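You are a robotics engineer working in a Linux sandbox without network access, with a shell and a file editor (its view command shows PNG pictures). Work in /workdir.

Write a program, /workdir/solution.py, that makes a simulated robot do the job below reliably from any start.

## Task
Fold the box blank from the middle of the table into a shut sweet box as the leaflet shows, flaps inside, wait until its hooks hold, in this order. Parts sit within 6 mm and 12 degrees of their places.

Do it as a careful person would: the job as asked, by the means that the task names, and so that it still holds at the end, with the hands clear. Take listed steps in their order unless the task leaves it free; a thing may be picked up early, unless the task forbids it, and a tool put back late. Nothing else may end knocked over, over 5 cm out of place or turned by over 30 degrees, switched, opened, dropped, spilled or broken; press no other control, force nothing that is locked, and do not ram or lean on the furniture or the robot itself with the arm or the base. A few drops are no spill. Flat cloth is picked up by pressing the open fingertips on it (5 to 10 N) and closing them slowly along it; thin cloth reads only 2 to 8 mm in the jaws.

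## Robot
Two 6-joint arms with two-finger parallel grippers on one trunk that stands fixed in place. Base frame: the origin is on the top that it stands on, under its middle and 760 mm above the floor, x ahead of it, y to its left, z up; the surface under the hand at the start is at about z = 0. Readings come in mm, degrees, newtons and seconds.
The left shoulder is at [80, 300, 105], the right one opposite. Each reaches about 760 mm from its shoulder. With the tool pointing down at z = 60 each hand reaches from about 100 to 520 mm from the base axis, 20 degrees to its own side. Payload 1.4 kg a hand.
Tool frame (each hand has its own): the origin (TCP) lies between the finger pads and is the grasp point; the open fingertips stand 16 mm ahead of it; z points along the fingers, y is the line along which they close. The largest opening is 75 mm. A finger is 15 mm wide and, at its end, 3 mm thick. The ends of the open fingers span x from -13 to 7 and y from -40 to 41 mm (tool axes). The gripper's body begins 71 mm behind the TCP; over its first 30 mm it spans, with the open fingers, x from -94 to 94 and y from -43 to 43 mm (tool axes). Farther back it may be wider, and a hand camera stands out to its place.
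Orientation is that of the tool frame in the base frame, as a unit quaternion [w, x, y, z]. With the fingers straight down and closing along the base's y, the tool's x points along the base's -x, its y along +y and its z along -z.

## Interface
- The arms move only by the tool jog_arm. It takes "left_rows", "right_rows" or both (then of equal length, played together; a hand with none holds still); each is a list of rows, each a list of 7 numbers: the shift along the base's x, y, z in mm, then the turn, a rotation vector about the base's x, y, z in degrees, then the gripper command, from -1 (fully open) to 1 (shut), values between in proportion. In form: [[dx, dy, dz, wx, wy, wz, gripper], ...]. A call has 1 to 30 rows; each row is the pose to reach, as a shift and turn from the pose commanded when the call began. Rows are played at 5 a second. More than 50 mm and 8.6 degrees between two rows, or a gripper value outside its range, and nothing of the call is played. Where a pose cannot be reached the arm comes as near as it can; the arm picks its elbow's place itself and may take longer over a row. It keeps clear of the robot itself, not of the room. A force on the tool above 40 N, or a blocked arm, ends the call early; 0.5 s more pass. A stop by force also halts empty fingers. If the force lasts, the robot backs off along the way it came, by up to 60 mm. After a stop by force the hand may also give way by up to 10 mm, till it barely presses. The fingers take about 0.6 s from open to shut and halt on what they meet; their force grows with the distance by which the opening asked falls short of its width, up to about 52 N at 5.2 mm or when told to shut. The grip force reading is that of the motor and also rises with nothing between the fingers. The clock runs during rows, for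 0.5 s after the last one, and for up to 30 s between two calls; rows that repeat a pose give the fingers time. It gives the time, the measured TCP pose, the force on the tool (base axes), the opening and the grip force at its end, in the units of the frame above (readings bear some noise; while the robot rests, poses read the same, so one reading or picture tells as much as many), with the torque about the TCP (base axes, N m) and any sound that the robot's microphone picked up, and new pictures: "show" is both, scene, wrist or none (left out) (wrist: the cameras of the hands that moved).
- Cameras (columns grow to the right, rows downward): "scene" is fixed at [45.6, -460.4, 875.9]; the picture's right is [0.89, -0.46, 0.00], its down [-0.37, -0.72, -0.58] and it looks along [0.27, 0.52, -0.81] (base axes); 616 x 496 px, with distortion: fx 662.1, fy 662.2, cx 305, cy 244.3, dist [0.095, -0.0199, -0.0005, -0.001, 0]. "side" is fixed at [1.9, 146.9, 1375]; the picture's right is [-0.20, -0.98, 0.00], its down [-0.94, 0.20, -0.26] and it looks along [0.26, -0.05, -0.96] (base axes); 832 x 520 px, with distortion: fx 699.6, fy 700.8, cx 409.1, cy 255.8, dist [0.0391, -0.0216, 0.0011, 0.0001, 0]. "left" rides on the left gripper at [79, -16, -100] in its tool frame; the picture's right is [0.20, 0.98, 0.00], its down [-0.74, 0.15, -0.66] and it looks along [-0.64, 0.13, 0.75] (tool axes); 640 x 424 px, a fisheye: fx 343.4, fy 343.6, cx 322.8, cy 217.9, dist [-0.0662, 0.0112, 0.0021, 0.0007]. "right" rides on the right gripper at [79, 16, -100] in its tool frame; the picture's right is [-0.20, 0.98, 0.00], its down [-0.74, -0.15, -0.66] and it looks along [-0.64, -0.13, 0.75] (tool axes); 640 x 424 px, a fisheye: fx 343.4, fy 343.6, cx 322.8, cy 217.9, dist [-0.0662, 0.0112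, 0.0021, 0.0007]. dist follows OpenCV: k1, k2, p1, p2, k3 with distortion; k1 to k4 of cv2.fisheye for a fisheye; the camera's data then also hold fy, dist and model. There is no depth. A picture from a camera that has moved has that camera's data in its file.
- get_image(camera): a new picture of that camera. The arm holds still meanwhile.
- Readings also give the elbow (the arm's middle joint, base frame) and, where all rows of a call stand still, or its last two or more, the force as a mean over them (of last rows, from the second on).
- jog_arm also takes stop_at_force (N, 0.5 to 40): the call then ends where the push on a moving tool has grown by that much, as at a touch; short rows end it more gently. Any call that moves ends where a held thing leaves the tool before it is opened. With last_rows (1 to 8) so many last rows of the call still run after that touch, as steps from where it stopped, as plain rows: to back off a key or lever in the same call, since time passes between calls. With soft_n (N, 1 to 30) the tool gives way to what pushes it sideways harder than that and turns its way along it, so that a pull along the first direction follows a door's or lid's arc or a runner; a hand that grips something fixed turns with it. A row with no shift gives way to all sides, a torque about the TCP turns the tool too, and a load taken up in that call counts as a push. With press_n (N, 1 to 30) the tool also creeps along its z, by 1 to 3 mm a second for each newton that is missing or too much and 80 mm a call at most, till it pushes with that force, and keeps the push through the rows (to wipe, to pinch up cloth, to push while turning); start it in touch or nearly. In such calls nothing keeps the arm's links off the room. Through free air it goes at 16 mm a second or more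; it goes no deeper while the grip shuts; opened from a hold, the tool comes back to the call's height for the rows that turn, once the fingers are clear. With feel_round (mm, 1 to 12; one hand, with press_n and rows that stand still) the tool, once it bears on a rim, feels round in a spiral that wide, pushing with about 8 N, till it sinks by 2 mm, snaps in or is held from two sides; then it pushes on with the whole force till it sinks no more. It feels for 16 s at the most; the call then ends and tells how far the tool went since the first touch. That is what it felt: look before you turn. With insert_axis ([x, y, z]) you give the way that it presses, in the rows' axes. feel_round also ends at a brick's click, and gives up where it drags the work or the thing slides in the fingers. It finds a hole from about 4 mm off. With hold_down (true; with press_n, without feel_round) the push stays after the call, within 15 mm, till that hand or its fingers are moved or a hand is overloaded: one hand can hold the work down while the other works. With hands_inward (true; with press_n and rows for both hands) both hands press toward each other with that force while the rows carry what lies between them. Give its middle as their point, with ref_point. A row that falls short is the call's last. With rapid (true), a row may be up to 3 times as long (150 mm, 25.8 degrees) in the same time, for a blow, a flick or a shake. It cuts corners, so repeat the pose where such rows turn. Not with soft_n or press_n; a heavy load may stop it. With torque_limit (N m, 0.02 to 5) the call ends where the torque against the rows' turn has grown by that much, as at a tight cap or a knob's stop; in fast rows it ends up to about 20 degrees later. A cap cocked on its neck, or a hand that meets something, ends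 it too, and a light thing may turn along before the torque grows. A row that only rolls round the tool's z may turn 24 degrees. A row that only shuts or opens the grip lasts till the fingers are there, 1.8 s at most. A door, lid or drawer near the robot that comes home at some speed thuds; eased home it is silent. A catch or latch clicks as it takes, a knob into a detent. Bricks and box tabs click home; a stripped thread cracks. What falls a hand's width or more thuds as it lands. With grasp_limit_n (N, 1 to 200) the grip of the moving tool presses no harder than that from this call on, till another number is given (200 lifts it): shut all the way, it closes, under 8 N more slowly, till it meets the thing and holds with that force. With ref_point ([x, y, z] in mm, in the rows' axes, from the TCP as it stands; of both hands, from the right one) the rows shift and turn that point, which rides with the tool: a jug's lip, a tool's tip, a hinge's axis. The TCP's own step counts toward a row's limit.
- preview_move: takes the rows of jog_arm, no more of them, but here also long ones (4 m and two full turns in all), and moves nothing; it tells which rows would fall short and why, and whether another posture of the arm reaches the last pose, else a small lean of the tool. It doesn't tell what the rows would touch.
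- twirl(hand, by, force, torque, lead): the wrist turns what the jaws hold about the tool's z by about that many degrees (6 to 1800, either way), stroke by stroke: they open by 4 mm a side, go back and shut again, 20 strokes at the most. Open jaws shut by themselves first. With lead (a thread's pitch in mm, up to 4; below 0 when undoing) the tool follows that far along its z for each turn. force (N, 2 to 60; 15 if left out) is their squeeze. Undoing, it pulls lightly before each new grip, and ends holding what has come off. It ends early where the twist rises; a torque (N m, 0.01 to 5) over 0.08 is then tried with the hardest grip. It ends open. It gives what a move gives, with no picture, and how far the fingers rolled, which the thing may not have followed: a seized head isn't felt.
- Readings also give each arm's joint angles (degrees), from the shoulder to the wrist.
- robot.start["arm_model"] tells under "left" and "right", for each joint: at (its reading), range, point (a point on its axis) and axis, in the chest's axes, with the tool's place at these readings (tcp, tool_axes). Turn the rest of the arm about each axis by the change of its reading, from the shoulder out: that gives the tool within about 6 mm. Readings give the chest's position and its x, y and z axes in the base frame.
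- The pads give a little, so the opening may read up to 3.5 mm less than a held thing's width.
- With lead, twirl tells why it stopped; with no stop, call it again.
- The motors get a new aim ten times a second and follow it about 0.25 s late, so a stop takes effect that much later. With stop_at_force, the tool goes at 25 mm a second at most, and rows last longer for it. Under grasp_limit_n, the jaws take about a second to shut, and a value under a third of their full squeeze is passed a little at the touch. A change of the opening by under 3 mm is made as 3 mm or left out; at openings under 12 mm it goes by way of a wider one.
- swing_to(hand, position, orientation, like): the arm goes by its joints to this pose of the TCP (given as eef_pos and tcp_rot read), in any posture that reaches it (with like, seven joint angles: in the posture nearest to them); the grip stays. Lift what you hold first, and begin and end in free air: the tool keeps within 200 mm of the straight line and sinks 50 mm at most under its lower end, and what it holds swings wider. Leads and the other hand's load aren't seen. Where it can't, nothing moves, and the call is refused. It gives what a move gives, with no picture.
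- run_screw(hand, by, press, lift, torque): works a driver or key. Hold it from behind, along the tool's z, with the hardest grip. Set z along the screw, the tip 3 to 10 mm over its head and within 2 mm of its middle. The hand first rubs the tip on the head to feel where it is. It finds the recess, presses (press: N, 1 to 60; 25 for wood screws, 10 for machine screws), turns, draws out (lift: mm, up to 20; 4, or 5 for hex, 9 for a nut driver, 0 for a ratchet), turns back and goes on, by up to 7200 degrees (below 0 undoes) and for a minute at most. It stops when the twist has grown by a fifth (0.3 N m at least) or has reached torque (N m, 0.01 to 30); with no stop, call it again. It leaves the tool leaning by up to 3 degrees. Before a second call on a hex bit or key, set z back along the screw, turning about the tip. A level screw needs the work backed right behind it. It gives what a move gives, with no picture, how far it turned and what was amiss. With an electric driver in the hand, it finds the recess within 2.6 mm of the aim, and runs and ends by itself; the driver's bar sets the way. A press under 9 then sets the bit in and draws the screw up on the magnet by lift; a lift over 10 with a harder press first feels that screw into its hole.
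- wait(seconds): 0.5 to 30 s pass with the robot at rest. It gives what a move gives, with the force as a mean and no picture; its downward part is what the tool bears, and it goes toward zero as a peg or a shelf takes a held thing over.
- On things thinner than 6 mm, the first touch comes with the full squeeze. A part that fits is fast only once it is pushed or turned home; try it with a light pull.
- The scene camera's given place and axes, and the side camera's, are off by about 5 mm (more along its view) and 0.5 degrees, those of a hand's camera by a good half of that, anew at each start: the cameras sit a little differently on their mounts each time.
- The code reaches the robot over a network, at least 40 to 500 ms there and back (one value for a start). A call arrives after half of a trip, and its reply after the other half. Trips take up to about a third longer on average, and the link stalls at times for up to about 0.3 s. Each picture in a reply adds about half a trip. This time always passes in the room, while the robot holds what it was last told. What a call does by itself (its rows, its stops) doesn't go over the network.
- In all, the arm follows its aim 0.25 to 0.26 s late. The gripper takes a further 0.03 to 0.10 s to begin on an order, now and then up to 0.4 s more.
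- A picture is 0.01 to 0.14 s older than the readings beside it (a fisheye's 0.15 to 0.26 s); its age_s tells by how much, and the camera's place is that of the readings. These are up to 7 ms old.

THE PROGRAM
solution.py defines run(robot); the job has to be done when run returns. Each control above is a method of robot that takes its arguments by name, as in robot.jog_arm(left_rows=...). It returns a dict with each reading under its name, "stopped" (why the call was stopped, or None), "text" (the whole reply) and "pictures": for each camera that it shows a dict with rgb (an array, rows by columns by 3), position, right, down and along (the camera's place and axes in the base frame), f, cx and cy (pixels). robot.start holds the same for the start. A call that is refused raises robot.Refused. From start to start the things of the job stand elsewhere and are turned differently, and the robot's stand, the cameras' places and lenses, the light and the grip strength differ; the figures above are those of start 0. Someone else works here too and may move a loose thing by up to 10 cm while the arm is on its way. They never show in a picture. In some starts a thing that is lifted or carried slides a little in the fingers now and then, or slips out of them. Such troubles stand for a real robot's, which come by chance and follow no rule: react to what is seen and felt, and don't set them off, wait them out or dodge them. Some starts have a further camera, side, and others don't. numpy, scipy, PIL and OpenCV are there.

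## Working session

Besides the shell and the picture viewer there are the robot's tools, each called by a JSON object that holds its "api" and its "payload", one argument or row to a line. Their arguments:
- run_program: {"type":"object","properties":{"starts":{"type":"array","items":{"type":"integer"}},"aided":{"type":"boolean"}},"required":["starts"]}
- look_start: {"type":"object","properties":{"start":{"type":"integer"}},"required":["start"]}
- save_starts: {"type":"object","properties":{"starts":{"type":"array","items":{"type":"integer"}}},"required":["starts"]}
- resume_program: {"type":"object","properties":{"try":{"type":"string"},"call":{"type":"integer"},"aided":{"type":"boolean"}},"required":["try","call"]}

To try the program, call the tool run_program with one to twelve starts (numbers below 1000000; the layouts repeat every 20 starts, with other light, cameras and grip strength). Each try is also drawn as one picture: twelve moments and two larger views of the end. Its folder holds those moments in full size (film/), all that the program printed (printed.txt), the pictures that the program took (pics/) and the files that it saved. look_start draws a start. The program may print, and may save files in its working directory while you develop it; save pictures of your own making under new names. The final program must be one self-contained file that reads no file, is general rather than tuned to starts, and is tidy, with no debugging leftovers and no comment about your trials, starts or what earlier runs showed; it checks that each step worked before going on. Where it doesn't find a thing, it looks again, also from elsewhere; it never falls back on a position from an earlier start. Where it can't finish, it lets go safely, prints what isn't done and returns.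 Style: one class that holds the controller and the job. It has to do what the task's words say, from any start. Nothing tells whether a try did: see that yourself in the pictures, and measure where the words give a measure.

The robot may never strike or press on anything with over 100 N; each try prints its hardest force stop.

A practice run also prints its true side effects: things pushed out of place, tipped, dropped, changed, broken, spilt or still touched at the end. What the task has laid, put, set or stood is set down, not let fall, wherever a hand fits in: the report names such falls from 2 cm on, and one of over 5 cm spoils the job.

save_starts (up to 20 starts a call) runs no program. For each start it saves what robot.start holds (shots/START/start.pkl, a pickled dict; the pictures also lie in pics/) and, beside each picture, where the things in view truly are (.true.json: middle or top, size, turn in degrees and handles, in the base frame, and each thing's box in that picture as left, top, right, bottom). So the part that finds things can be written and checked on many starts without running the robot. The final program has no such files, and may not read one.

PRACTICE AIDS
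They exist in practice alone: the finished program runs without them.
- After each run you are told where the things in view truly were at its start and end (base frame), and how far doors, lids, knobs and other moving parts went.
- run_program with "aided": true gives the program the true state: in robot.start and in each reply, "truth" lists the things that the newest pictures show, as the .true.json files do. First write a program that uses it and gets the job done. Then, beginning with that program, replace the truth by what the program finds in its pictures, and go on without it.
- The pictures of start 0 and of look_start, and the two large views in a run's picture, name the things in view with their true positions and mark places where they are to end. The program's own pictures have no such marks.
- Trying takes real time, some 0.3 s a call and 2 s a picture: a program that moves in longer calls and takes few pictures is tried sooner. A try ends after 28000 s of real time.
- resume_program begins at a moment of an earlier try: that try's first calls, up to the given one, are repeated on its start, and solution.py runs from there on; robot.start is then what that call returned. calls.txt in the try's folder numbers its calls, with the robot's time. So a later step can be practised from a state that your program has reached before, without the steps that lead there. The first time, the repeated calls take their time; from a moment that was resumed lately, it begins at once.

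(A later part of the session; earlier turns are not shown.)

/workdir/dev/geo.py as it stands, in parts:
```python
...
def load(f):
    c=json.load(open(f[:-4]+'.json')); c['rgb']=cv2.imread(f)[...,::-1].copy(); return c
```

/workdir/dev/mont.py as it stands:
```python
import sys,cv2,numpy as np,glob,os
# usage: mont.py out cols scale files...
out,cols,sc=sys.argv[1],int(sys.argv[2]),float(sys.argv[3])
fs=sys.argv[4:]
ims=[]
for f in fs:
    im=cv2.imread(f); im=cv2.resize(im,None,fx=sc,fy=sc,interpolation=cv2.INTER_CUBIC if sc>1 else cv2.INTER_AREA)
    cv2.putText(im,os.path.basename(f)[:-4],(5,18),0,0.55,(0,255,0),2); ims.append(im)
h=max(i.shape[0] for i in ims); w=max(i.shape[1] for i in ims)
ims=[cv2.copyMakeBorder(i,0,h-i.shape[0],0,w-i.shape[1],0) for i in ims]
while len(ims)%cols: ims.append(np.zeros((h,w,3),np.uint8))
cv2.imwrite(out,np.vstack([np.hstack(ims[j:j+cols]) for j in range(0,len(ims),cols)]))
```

```bash
cd /workdir
python3 -c "
import sys; sys.path.insert(0,'dev')
from track import *
np.set_printoptions(suppress=True,precision=1,linewidth=200)
S=pickle.load(open('shots/0/start.pkl','rb'))
print(S.keys()); a=Arm(S,'left'); print(a.at,a.rng,a.pt,a.ax,a.tcp,sep='\n')
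print({k:v for k,v in S['pictures']['left'].items() if k!='rgb'})
print(S['arm_model']['left']['point'])
for i in range(20):
  S=pickle.load(open(f'shots/{i}/start.pkl','rb')); T=json.load(open(f'shots/{i}/pics/000_scene.true.json'))['things']
  print(i,[ (t['name'],t['centre']) for t in T if 'now' not in t], S['pictures']['scene']['position'], 'side' in S['pictures'])
"; cat runs/007_start0/printed.txt | tail -15 | cut -c1-400
```

```text
dict_keys(['stopped', 'text', 't', 'left_eef_pos', 'left_tcp_rot', 'left_force', 'left_wrist_torque', 'left_width', 'left_finger_force', 'left_joint angles', 'left_elbow', 'right_eef_pos', 'right_tcp_rot', 'right_force', 'right_wrist_torque', 'right_width', 'right_finger_force', 'right_joint angles', 'right_elbow', 'chest position', 'chest axes', 'pictures', 'arm_model'])
[ 0.3 24.7 76.6 78.5 89.8  0.3]
[[-148.  173.]
 [ -88.  118.]
 [   2.  175.]
 [ -88.   88.]
 [   2.  178.]
 [-118.  118.]]
[[ 60.  299.8  64.2]
 [ 80.  299.7 105.1]
 [190.2 299.1 345.1]
 [442.1 297.9 356.2]
 [482.1 297.8 282.4]
 [442.8 297.8 246.9]]
[[ 0.  0. -1.]
 [ 0.  1.  0.]
 [ 0.  1.  0.]
 [ 0.  1.  0.]
 [ 1. -0.  0.]
 [-0.  0.  1.]]
[399.5 297.4 115.7]
{'position': array([320.6, 281.9, 215.3]), 'right': array([-0.2,  1. , -0. ]), 'down': array([0.7, 0.2, 0.7]), 'along': array([ 0.6,  0.1, -0.8]), 'f': 343.4, 'cx': 322.8, 'cy': 217.9, 'fy': 343.6, 'dist': array([-0.1,  0. ,  0. ,  0. ]), 'model': 'fisheye', 'age_s': 0.187}
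[[60.0, 300.0, -40.9], [80.0, 299.9, 0.0], [80.0, 299.9, 0.0], [190.2, 299.3, 240.0], [442.1, 298.1, 251.1], [482.1, 298.0, 177.3], [442.8, 298.0, 141.8]]
0 [('box blank', [290.0, -10.0, 1.0]), ('mobile phone', [311.0, -378.0, 5.0]), ('box blank', [392.0, 468.0, 16.0])] [  45.6 -460.4  875.9] True
1 [('box blank', [290.0, -60.0, 1.0]), ('box blank', [392.0, 418.0, 16.0]), ('mobile phone', [311.0, -428.0, 5.0]), ('box blank', [377.0, 469.0, 15.0])] [ 976.9 -231.7  698. ] True
2 [('box blank', [340.0, -10.0, 1.0]), ('mobile phone', [361.0, -378.0, 5.0]), ('box blank', [442.0, 468.0, 16.0])] [-145.7 -301.   851.4] True
3 [('box blank', [290.0, -10.0, 1.0]), ('mobile phone', [311.0, -378.0, 5.0]), ('box blank', [392.0, 468.0, 16.0])] [ 809.  -184.2  912. ] True
4 [('box blank', [290.0, -110.0, 1.0]), ('box blank', [392.0, 368.0, 16.0]), ('box blank', [377.0, 419.0, 15.0])] [954.7 -49.3 748.7] True
5 [('box blank', [290.0, -10.0, 1.0]), ('mobile phone', [311.0, -378.0, 5.0]), ('box blank', [392.0, 468.0, 16.0])] [  46.6 -469.1  880.4] True
6 [('box blank', [290.0, -10.0, 1.0]), ('mobile phone', [311.0, -378.0, 5.0]), ('box blank', [392.0, 468.0, 16.0])] [ -62.1 -375.9  900.4] True
7 [('box blank', [290.0, -10.0, 1.0]), ('mobile phone', [311.0, -378.0, 5.0]), ('box blank', [392.0, 468.0, 16.0])] [-120.2 -509.7  745.2] True
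8 [('box blank', [290.0, -110.0, 1.0]), ('box blank', [392.0, 368.0, 16.0]), ('box blank', [377.0, 419.0, 15.0])] [ 838.8 -133.5  822.5] True
9 [('box blank', [290.0, -10.0, 1.0]), ('mobile phone', [311.0, -378.0, 5.0]), ('box blank', [392.0, 468.0, 16.0])] [  13.6 -453.2  863.3] True
10 [('box blank', [290.0, -10.0, 1.0]), ('mobile phone', [311.0, -378.0, 5.0]), ('box blank', [392.0, 468.0, 16.0])] [ 714.  -405.9  818.6] True
11 [('box blank', [290.0, -10.0, 1.0]), ('mobile phone', [311.0, -378.0, 5.0]), ('box blank', [392.0, 468.0, 16.0])] [-366.5 -785.4  799.4] True
12 [('box blank', [340.0, -60.0, 1.0]), ('box blank', [442.0, 418.0, 16.0]), ('mobile phone', [361.0, -428.0, 5.0])] [-197.2 -545.8 1130. ] True
13 [('box blank', [290.0, -110.0, 1.0]), ('box blank', [392.0, 368.0, 16.0]), ('box blank', [377.0, 419.0, 15.0])] [834.8 299.  742.8] True
14 [('box blank', [340.0, -10.0, 1.0]), ('mobile phone', [361.0, -378.0, 5.0]), ('box blank', [442.0, 468.0, 16.0])] [ -35.2 -461.   817.6] True
15 [('box blank', [290.0, -10.0, 1.0]), ('mobile phone', [311.0, -378.0, 5.0]), ('box blank', [392.0, 468.0, 16.0])] [ -16.9 -459.2  856.3] True
16 [('box blank', [340.0, -10.0, 1.0]), ('mobile phone', [361.0, -378.0, 5.0]), ('box blank', [442.0, 468.0, 16.0])] [-189.9 -484.5 1172.9] True
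17 [('box blank', [290.0, -10.0, 1.0]), ('mobile phone', [311.0, -378.0, 5.0]), ('box blank', [392.0, 468.0, 16.0])] [ 927.  -408.4  634.2] True
18 [('box blank', [290.0, -10.0, 1.0]), ('mobile phone', [311.0, -378.0, 5.0]), ('box blank', [392.0, 468.0, 16.0])] [ -58.6 -412.5  866.6] True
19 [('box blank', [290.0, -10.0, 1.0]), ('mobile phone', [311.0, -378.0, 5.0]), ('box blank', [392.0, 468.0, 16.0])] [928.  -24.2 804.6] True
    > heard: thud
    T: near end wall 174.2; near front hook tab 18.8
#19 t=99.8 hold
    T: near end wall 174.9; near front hook tab 18.3
#20 t=102.8 off | r cmd [133.4 -43.8  50.5] err [-1.  -0.4  0.4] [-0.2  0.2  0.2] F [1.2, 1.4, 0.4] w 0.0
    > heard: thud
    T: near end wall 63.6; near front hook tab 18.3
#21 t=123.6 wait
    T: near end wall 62.5; near front hook tab 17.9
#22 t=124.9  | r cmd [129.2 -49.5 105.5] err [-0.9  0.4 -0.4] [-0.1  0.1  0.3] F [1.0, -1.0, -2.1] w 0.0
    T: near end wall 62.4; near front hook tab 17.9
#23 t=126.5  | l cmd [332.6  21.6 105.1] err [-0.4 -1.   0. ] [-0.1  0.1 -0.2] F [-0.5, -0.1, -1.2] w 0.0
    T: near end wall 62.3; near front hook tab 17.9
#24 t=147.3 wait
    T: near end wall 62.3; near front hook tab 17.9
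```

```bash
cd /workdir; ls runs/008_start0/pics | head -12; ls runs/008_start0/film; python3 dev/mont.py tmp/m.png 2 1.0 runs/008_start0/pics/001_left.png runs/008_start0/pics/002_left.png runs/008_start0/pics/003_left.png runs/008_start0/pics/004_left.png
```

```text
000_left.json
000_left.png
000_right.json
000_right.png
000_scene.json
000_scene.png
000_side.json
000_side.png
004_left.json
004_left.png
006_left.json
006_left.png
00_0s.png
01_11s.png
02_32s.png
03_47s.png
04_59s.png
05_73s.png
06_96s.png
07_111s.png
08_127s.png
09_146s.png
10_172s.png
11_185s.png[ WARN:0@0.010] global loadsave.cpp:275 findDecoder imread_('runs/008_start0/pics/001_left.png'): can't open/read file: check file path/integrity
Traceback (most recent call last):
  File "/workdir/dev/mont.py", line 7, in <module>
    im=cv2.imread(f); im=cv2.resize(im,None,fx=sc,fy=sc,interpolation=cv2.INTER_CUBIC if sc>1 else cv2.INTER_AREA)
                         ~~~~~~~~~~^^^^^^^^^^^^^^^^^^^^^^^^^^^^^^^^^^^^^^^^^^^^^^^^^^^^^^^^^^^^^^^^^^^^^^^^^^^^^^^
cv2.error: OpenCV(4.12.0) /io/opencv/modules/imgproc/src/resize.cpp:4208: error: (-215:Assertion failed) !ssize.empty() in function 'resize'
```

```bash
cd /workdir; python3 dev/mont.py tmp/m.png 2 1.0 runs/008_start0/pics/004_left.png runs/008_start0/pics/006_left.png runs/008_start0/pics/008_left.png runs/008_start0/film/01_11s.png; grep -v "^#\|T:" runs/00[2-7]*/printed.txt | cut -c1-260 | cut -d: -f2- | sort | uniq -c | sort -rn | head -20
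```

```text
     16     > heard: thud
     12 left_width: 74.9
     12 chest position: [-0.0, -0.2, 105.1]
     12 chest axes: [[1.0, 0.0, 0.0], [0.0, 1.0, 0.0], [0.0, 0.0, 1.0]]
      9 right_width: 74.9
      7 right_joint angles: [0.2, 24.9, 0.0, 72.9, 82.3, 89.8, 0.4]
      7 right_elbow: [190.8, -300.1, 344.9]
      7 left_finger_force: 0.0
      6 right_tcp_rot: [0.0, 0.002, 1.0, 0.002]
      6 left_elbow: [93.0, 311.0, 369.0]
      5 right_finger_force: 0.0
      4 right_finger_force: 0.1
      4 right_eef_pos: [397.7, -298.3, 130.6]
      4 left_tcp_rot: [0.088, -0.001, 0.996, 0.003]
      4 left_finger_force: 0.1
      3 right_width: 0.0
      3 right joints allow a turn about the tool's z of: [110.0, -130.0]
      3 left_joint angles: [-18.5, 3.2, 0.0, 94.3, 72.8, 87.1, -18.1]
      3 left_joint angles: [-18.5, 3.2, 0.0, 94.2, 72.8, 87.1, -18.1]
      2 right_finger_force: 39.9[ WARN:0@0.059] global loadsave.cpp:275 findDecoder imread_('runs/008_start0/pics/008_left.png'): can't open/read file: check file path/integrity
Traceback (most recent call last):
  File "/workdir/dev/mont.py", line 7, in <module>
    im=cv2.imread(f); im=cv2.resize(im,None,fx=sc,fy=sc,interpolation=cv2.INTER_CUBIC if sc>1 else cv2.INTER_AREA)
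                         ~~~~~~~~~~^^^^^^^^^^^^^^^^^^^^^^^^^^^^^^^^^^^^^^^^^^^^^^^^^^^^^^^^^^^^^^^^^^^^^^^^^^^^^^^
cv2.error: OpenCV(4.12.0) /io/opencv/modules/imgproc/src/resize.cpp:4208: error: (-215:Assertion failed) !ssize.empty() in function 'resize'
```

View /workdir/tmp/m.png

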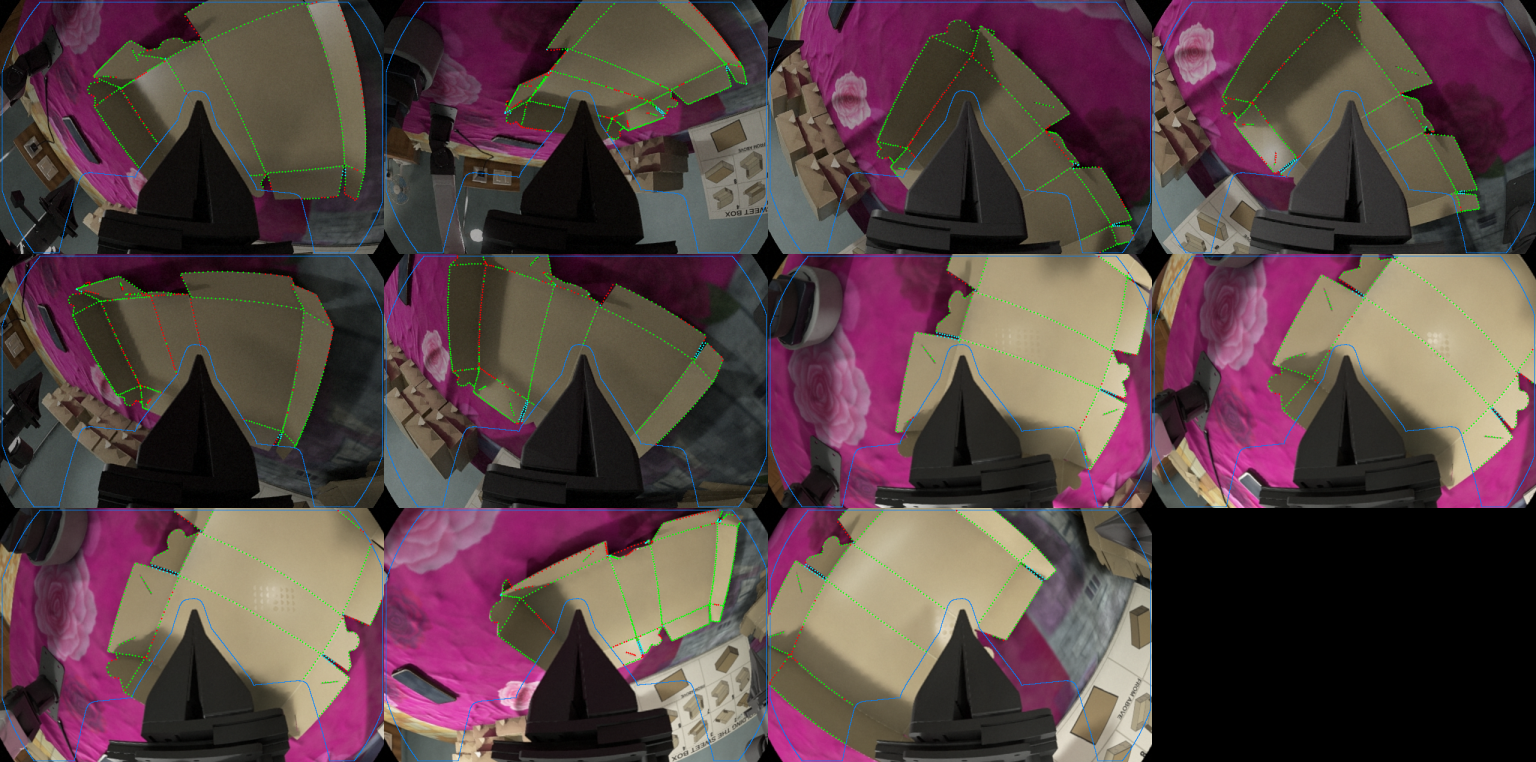

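```bash
cd /workdir; ls runs/008_start0/pics | sed -n 9,20p; F=$(ls runs/008_start0/pics/*left.png | sed -n 2,4p); python3 dev/mont.py tmp/m.png 2 1.0 $F runs/008_start0/film/01_11s.png
```

```text
004_left.json
004_left.png
006_left.json
006_left.png
009_left.json
009_left.png
011_left.json
011_left.png
014_left.json
014_left.png
015_left.json
015_left.png
```

View /workdir/tmp/m.png

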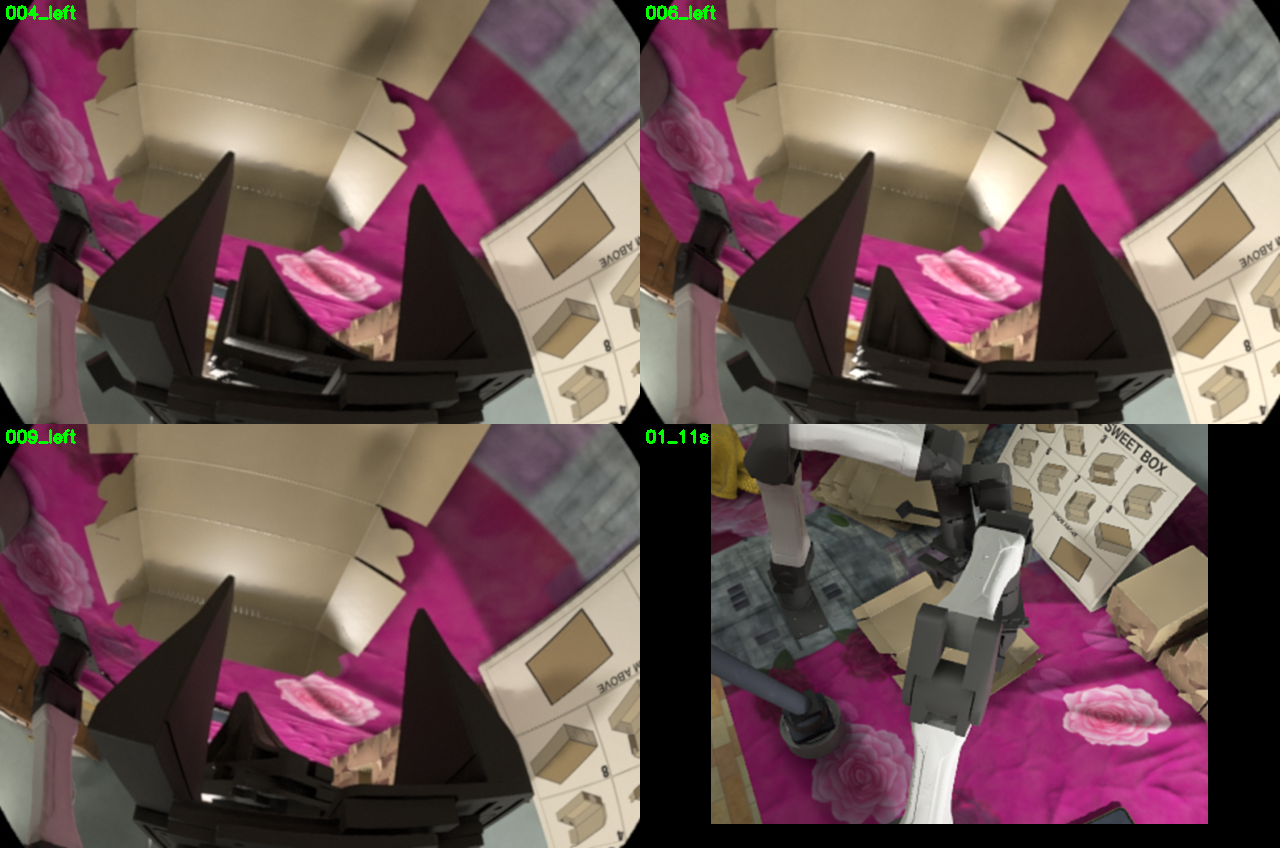

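```bash
cd /workdir; cat tmp/cal1.py; cat tmp/tri.py | head -40; cat runs/008_start0/calls.txt | head -20
```

```text
import sys,time; sys.path.insert(0,'dev')
from track import *
d=sys.argv[1]
L=pickle.load(open(d+'/log.pkl','rb'))
B=T_of(Rz(9),[290,-10,1.2]); ims=[]; data=[]
for h in ('left','right'):
    fs=sorted(glob.glob(d+f'/pics/*_{h}.png'))[1:]; rs=[r for r in L if h in r['pics']]
    if h=='left': fs=fs[4:]; rs=rs[4:]
    assert len(fs)==len(rs)
    for f,r in zip(fs,rs):
        c=load(f); t=time.time(); v=View(c,[(inv(MOUNT[h]),hand_hulls(r[h+'_width']),14)]); C0=camT(c)
        C,A,n,q,sd=fit_cam(v,C0,B,A0)
        Tt=T_of(R_of(r[h+'_tcp_rot']),r[h+'_eef_pos']); E=C@inv(C0); tip=ap(Tt,np.array([0,0,16.]))
        q6=np.array(r[h+'_joint angles'])[Arm.J]
        print(h[0],f[-13:-4],n,round(q,2),'rot tool',(Tt[:3,:3].T@rvec(E[:3,:3])).round(1),'tip',(ap(E,tip)-tip).round(1),'sd',sd[:6].max().round(1) if n else '',q6.round(),round(time.time()-t,2))
        ims.append(cv2.resize(overlay(v,frames(inv(C)@B,A)),None,fx=.6,fy=.6,interpolation=cv2.INTER_AREA)); data.append(dict(h=h,q=q6,C0=C0,C=C,n=n,qual=q,Tt=Tt,f=f,sd=sd,w=r[h+'_width']))
pickle.dump(data,open(d+'/cal.pkl','wb'))
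ims=ims[::4]+[ims[0]*0]
cv2.imwrite('tmp/m.png',np.vstack([np.hstack(ims[i:i+4]) for i in range(0,12,4)]))
import sys; sys.path.insert(0,'dev')
from geo import *
s=pickle.load(open('shots/0/start.pkl','rb'))
for h in ('left','right'):
    c=s['pictures'][h]; Tt=T_of(R_of(s[h+'_tcp_rot']),s[h+'_eef_pos']); M=inv(Tt)@camT(c); print(h,M.round(3))
c=s['pictures']['left']; M=inv(T_of(R_of(s['left_tcp_rot']),s['left_eef_pos']))@camT(c)
def tri(po,pc,sg):
    a=M[:3,:3]@unproj(c,po); b=M[:3,:3]@unproj(c,pc); o1=M[:3,3]-[0,sg*37.45,0]; o2=M[:3,3]
    t=np.linalg.lstsq(np.column_stack([a,-b]),o2-o1,rcond=None)[0]; return (o2+b*t[1]).round(1),round(np.linalg.norm(o1+a*t[0]-o2-b*t[1]),1)
for n,po,pc,sg in [('tipL',(230,151.5),(327,166),-1),('tipR',(421,184.5),(331,166.5),1),('kneeL',(196,192),(311,210),-1),('kneeR',(444,228),(352,213),1),('outerL',(88,302),(231,338),-1),('innerL',(154,321),(317,347),-1),('shoulderL',(99,277),(236,308),-1),('baseRin',(487,357),(353,358),1),('baseRout',(528,354),(420,360),1),('shoulderR',(517,321),(414,322),1),('innerL2',(166,297),(321,322),-1)]:
    print(n,tri(po,pc,sg))
def onplane(px,y):
    a=M[:3,:3]@unproj(c,px); o=M[:3,3]; return (o+a*(y-o[1])/a[1]+[-3.3,0,6]).round(1)
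for px,y in [((421,184.5),38),((417,186),38),((410,202),38),((404,260),39),((399,310),39.5),((394,358),40),((475,330),40),((437,358),40)]: print(px,onplane(px,y))
for px,y in [((233,153),-37.5),((232,175),-37.5),((222,235),-38.5),((211,300),-39.5),((201,373),-40)]: print(px,onplane(px,y))
1 3.4 s jog_arm
2 5.5 s jog_arm
3 5.8 s get_image
4 8.1 s jog_arm
5 8.4 s get_image
6 11.3 s jog_arm
7 11.6 s get_image
8 14.0 s jog_arm
9 14.2 s get_image
10 18.0 s jog_arm
11 20.6 s jog_arm
12 24.7 s jog_arm
13 29.5 s jog_arm
14 32.2 s jog_arm
15 36.0 s jog_arm
16 40.1 s jog_arm
17 42.6 s jog_arm
18 44.8 s jog_arm
19 46.7 s jog_arm
20 52.5 s jog_arm
```

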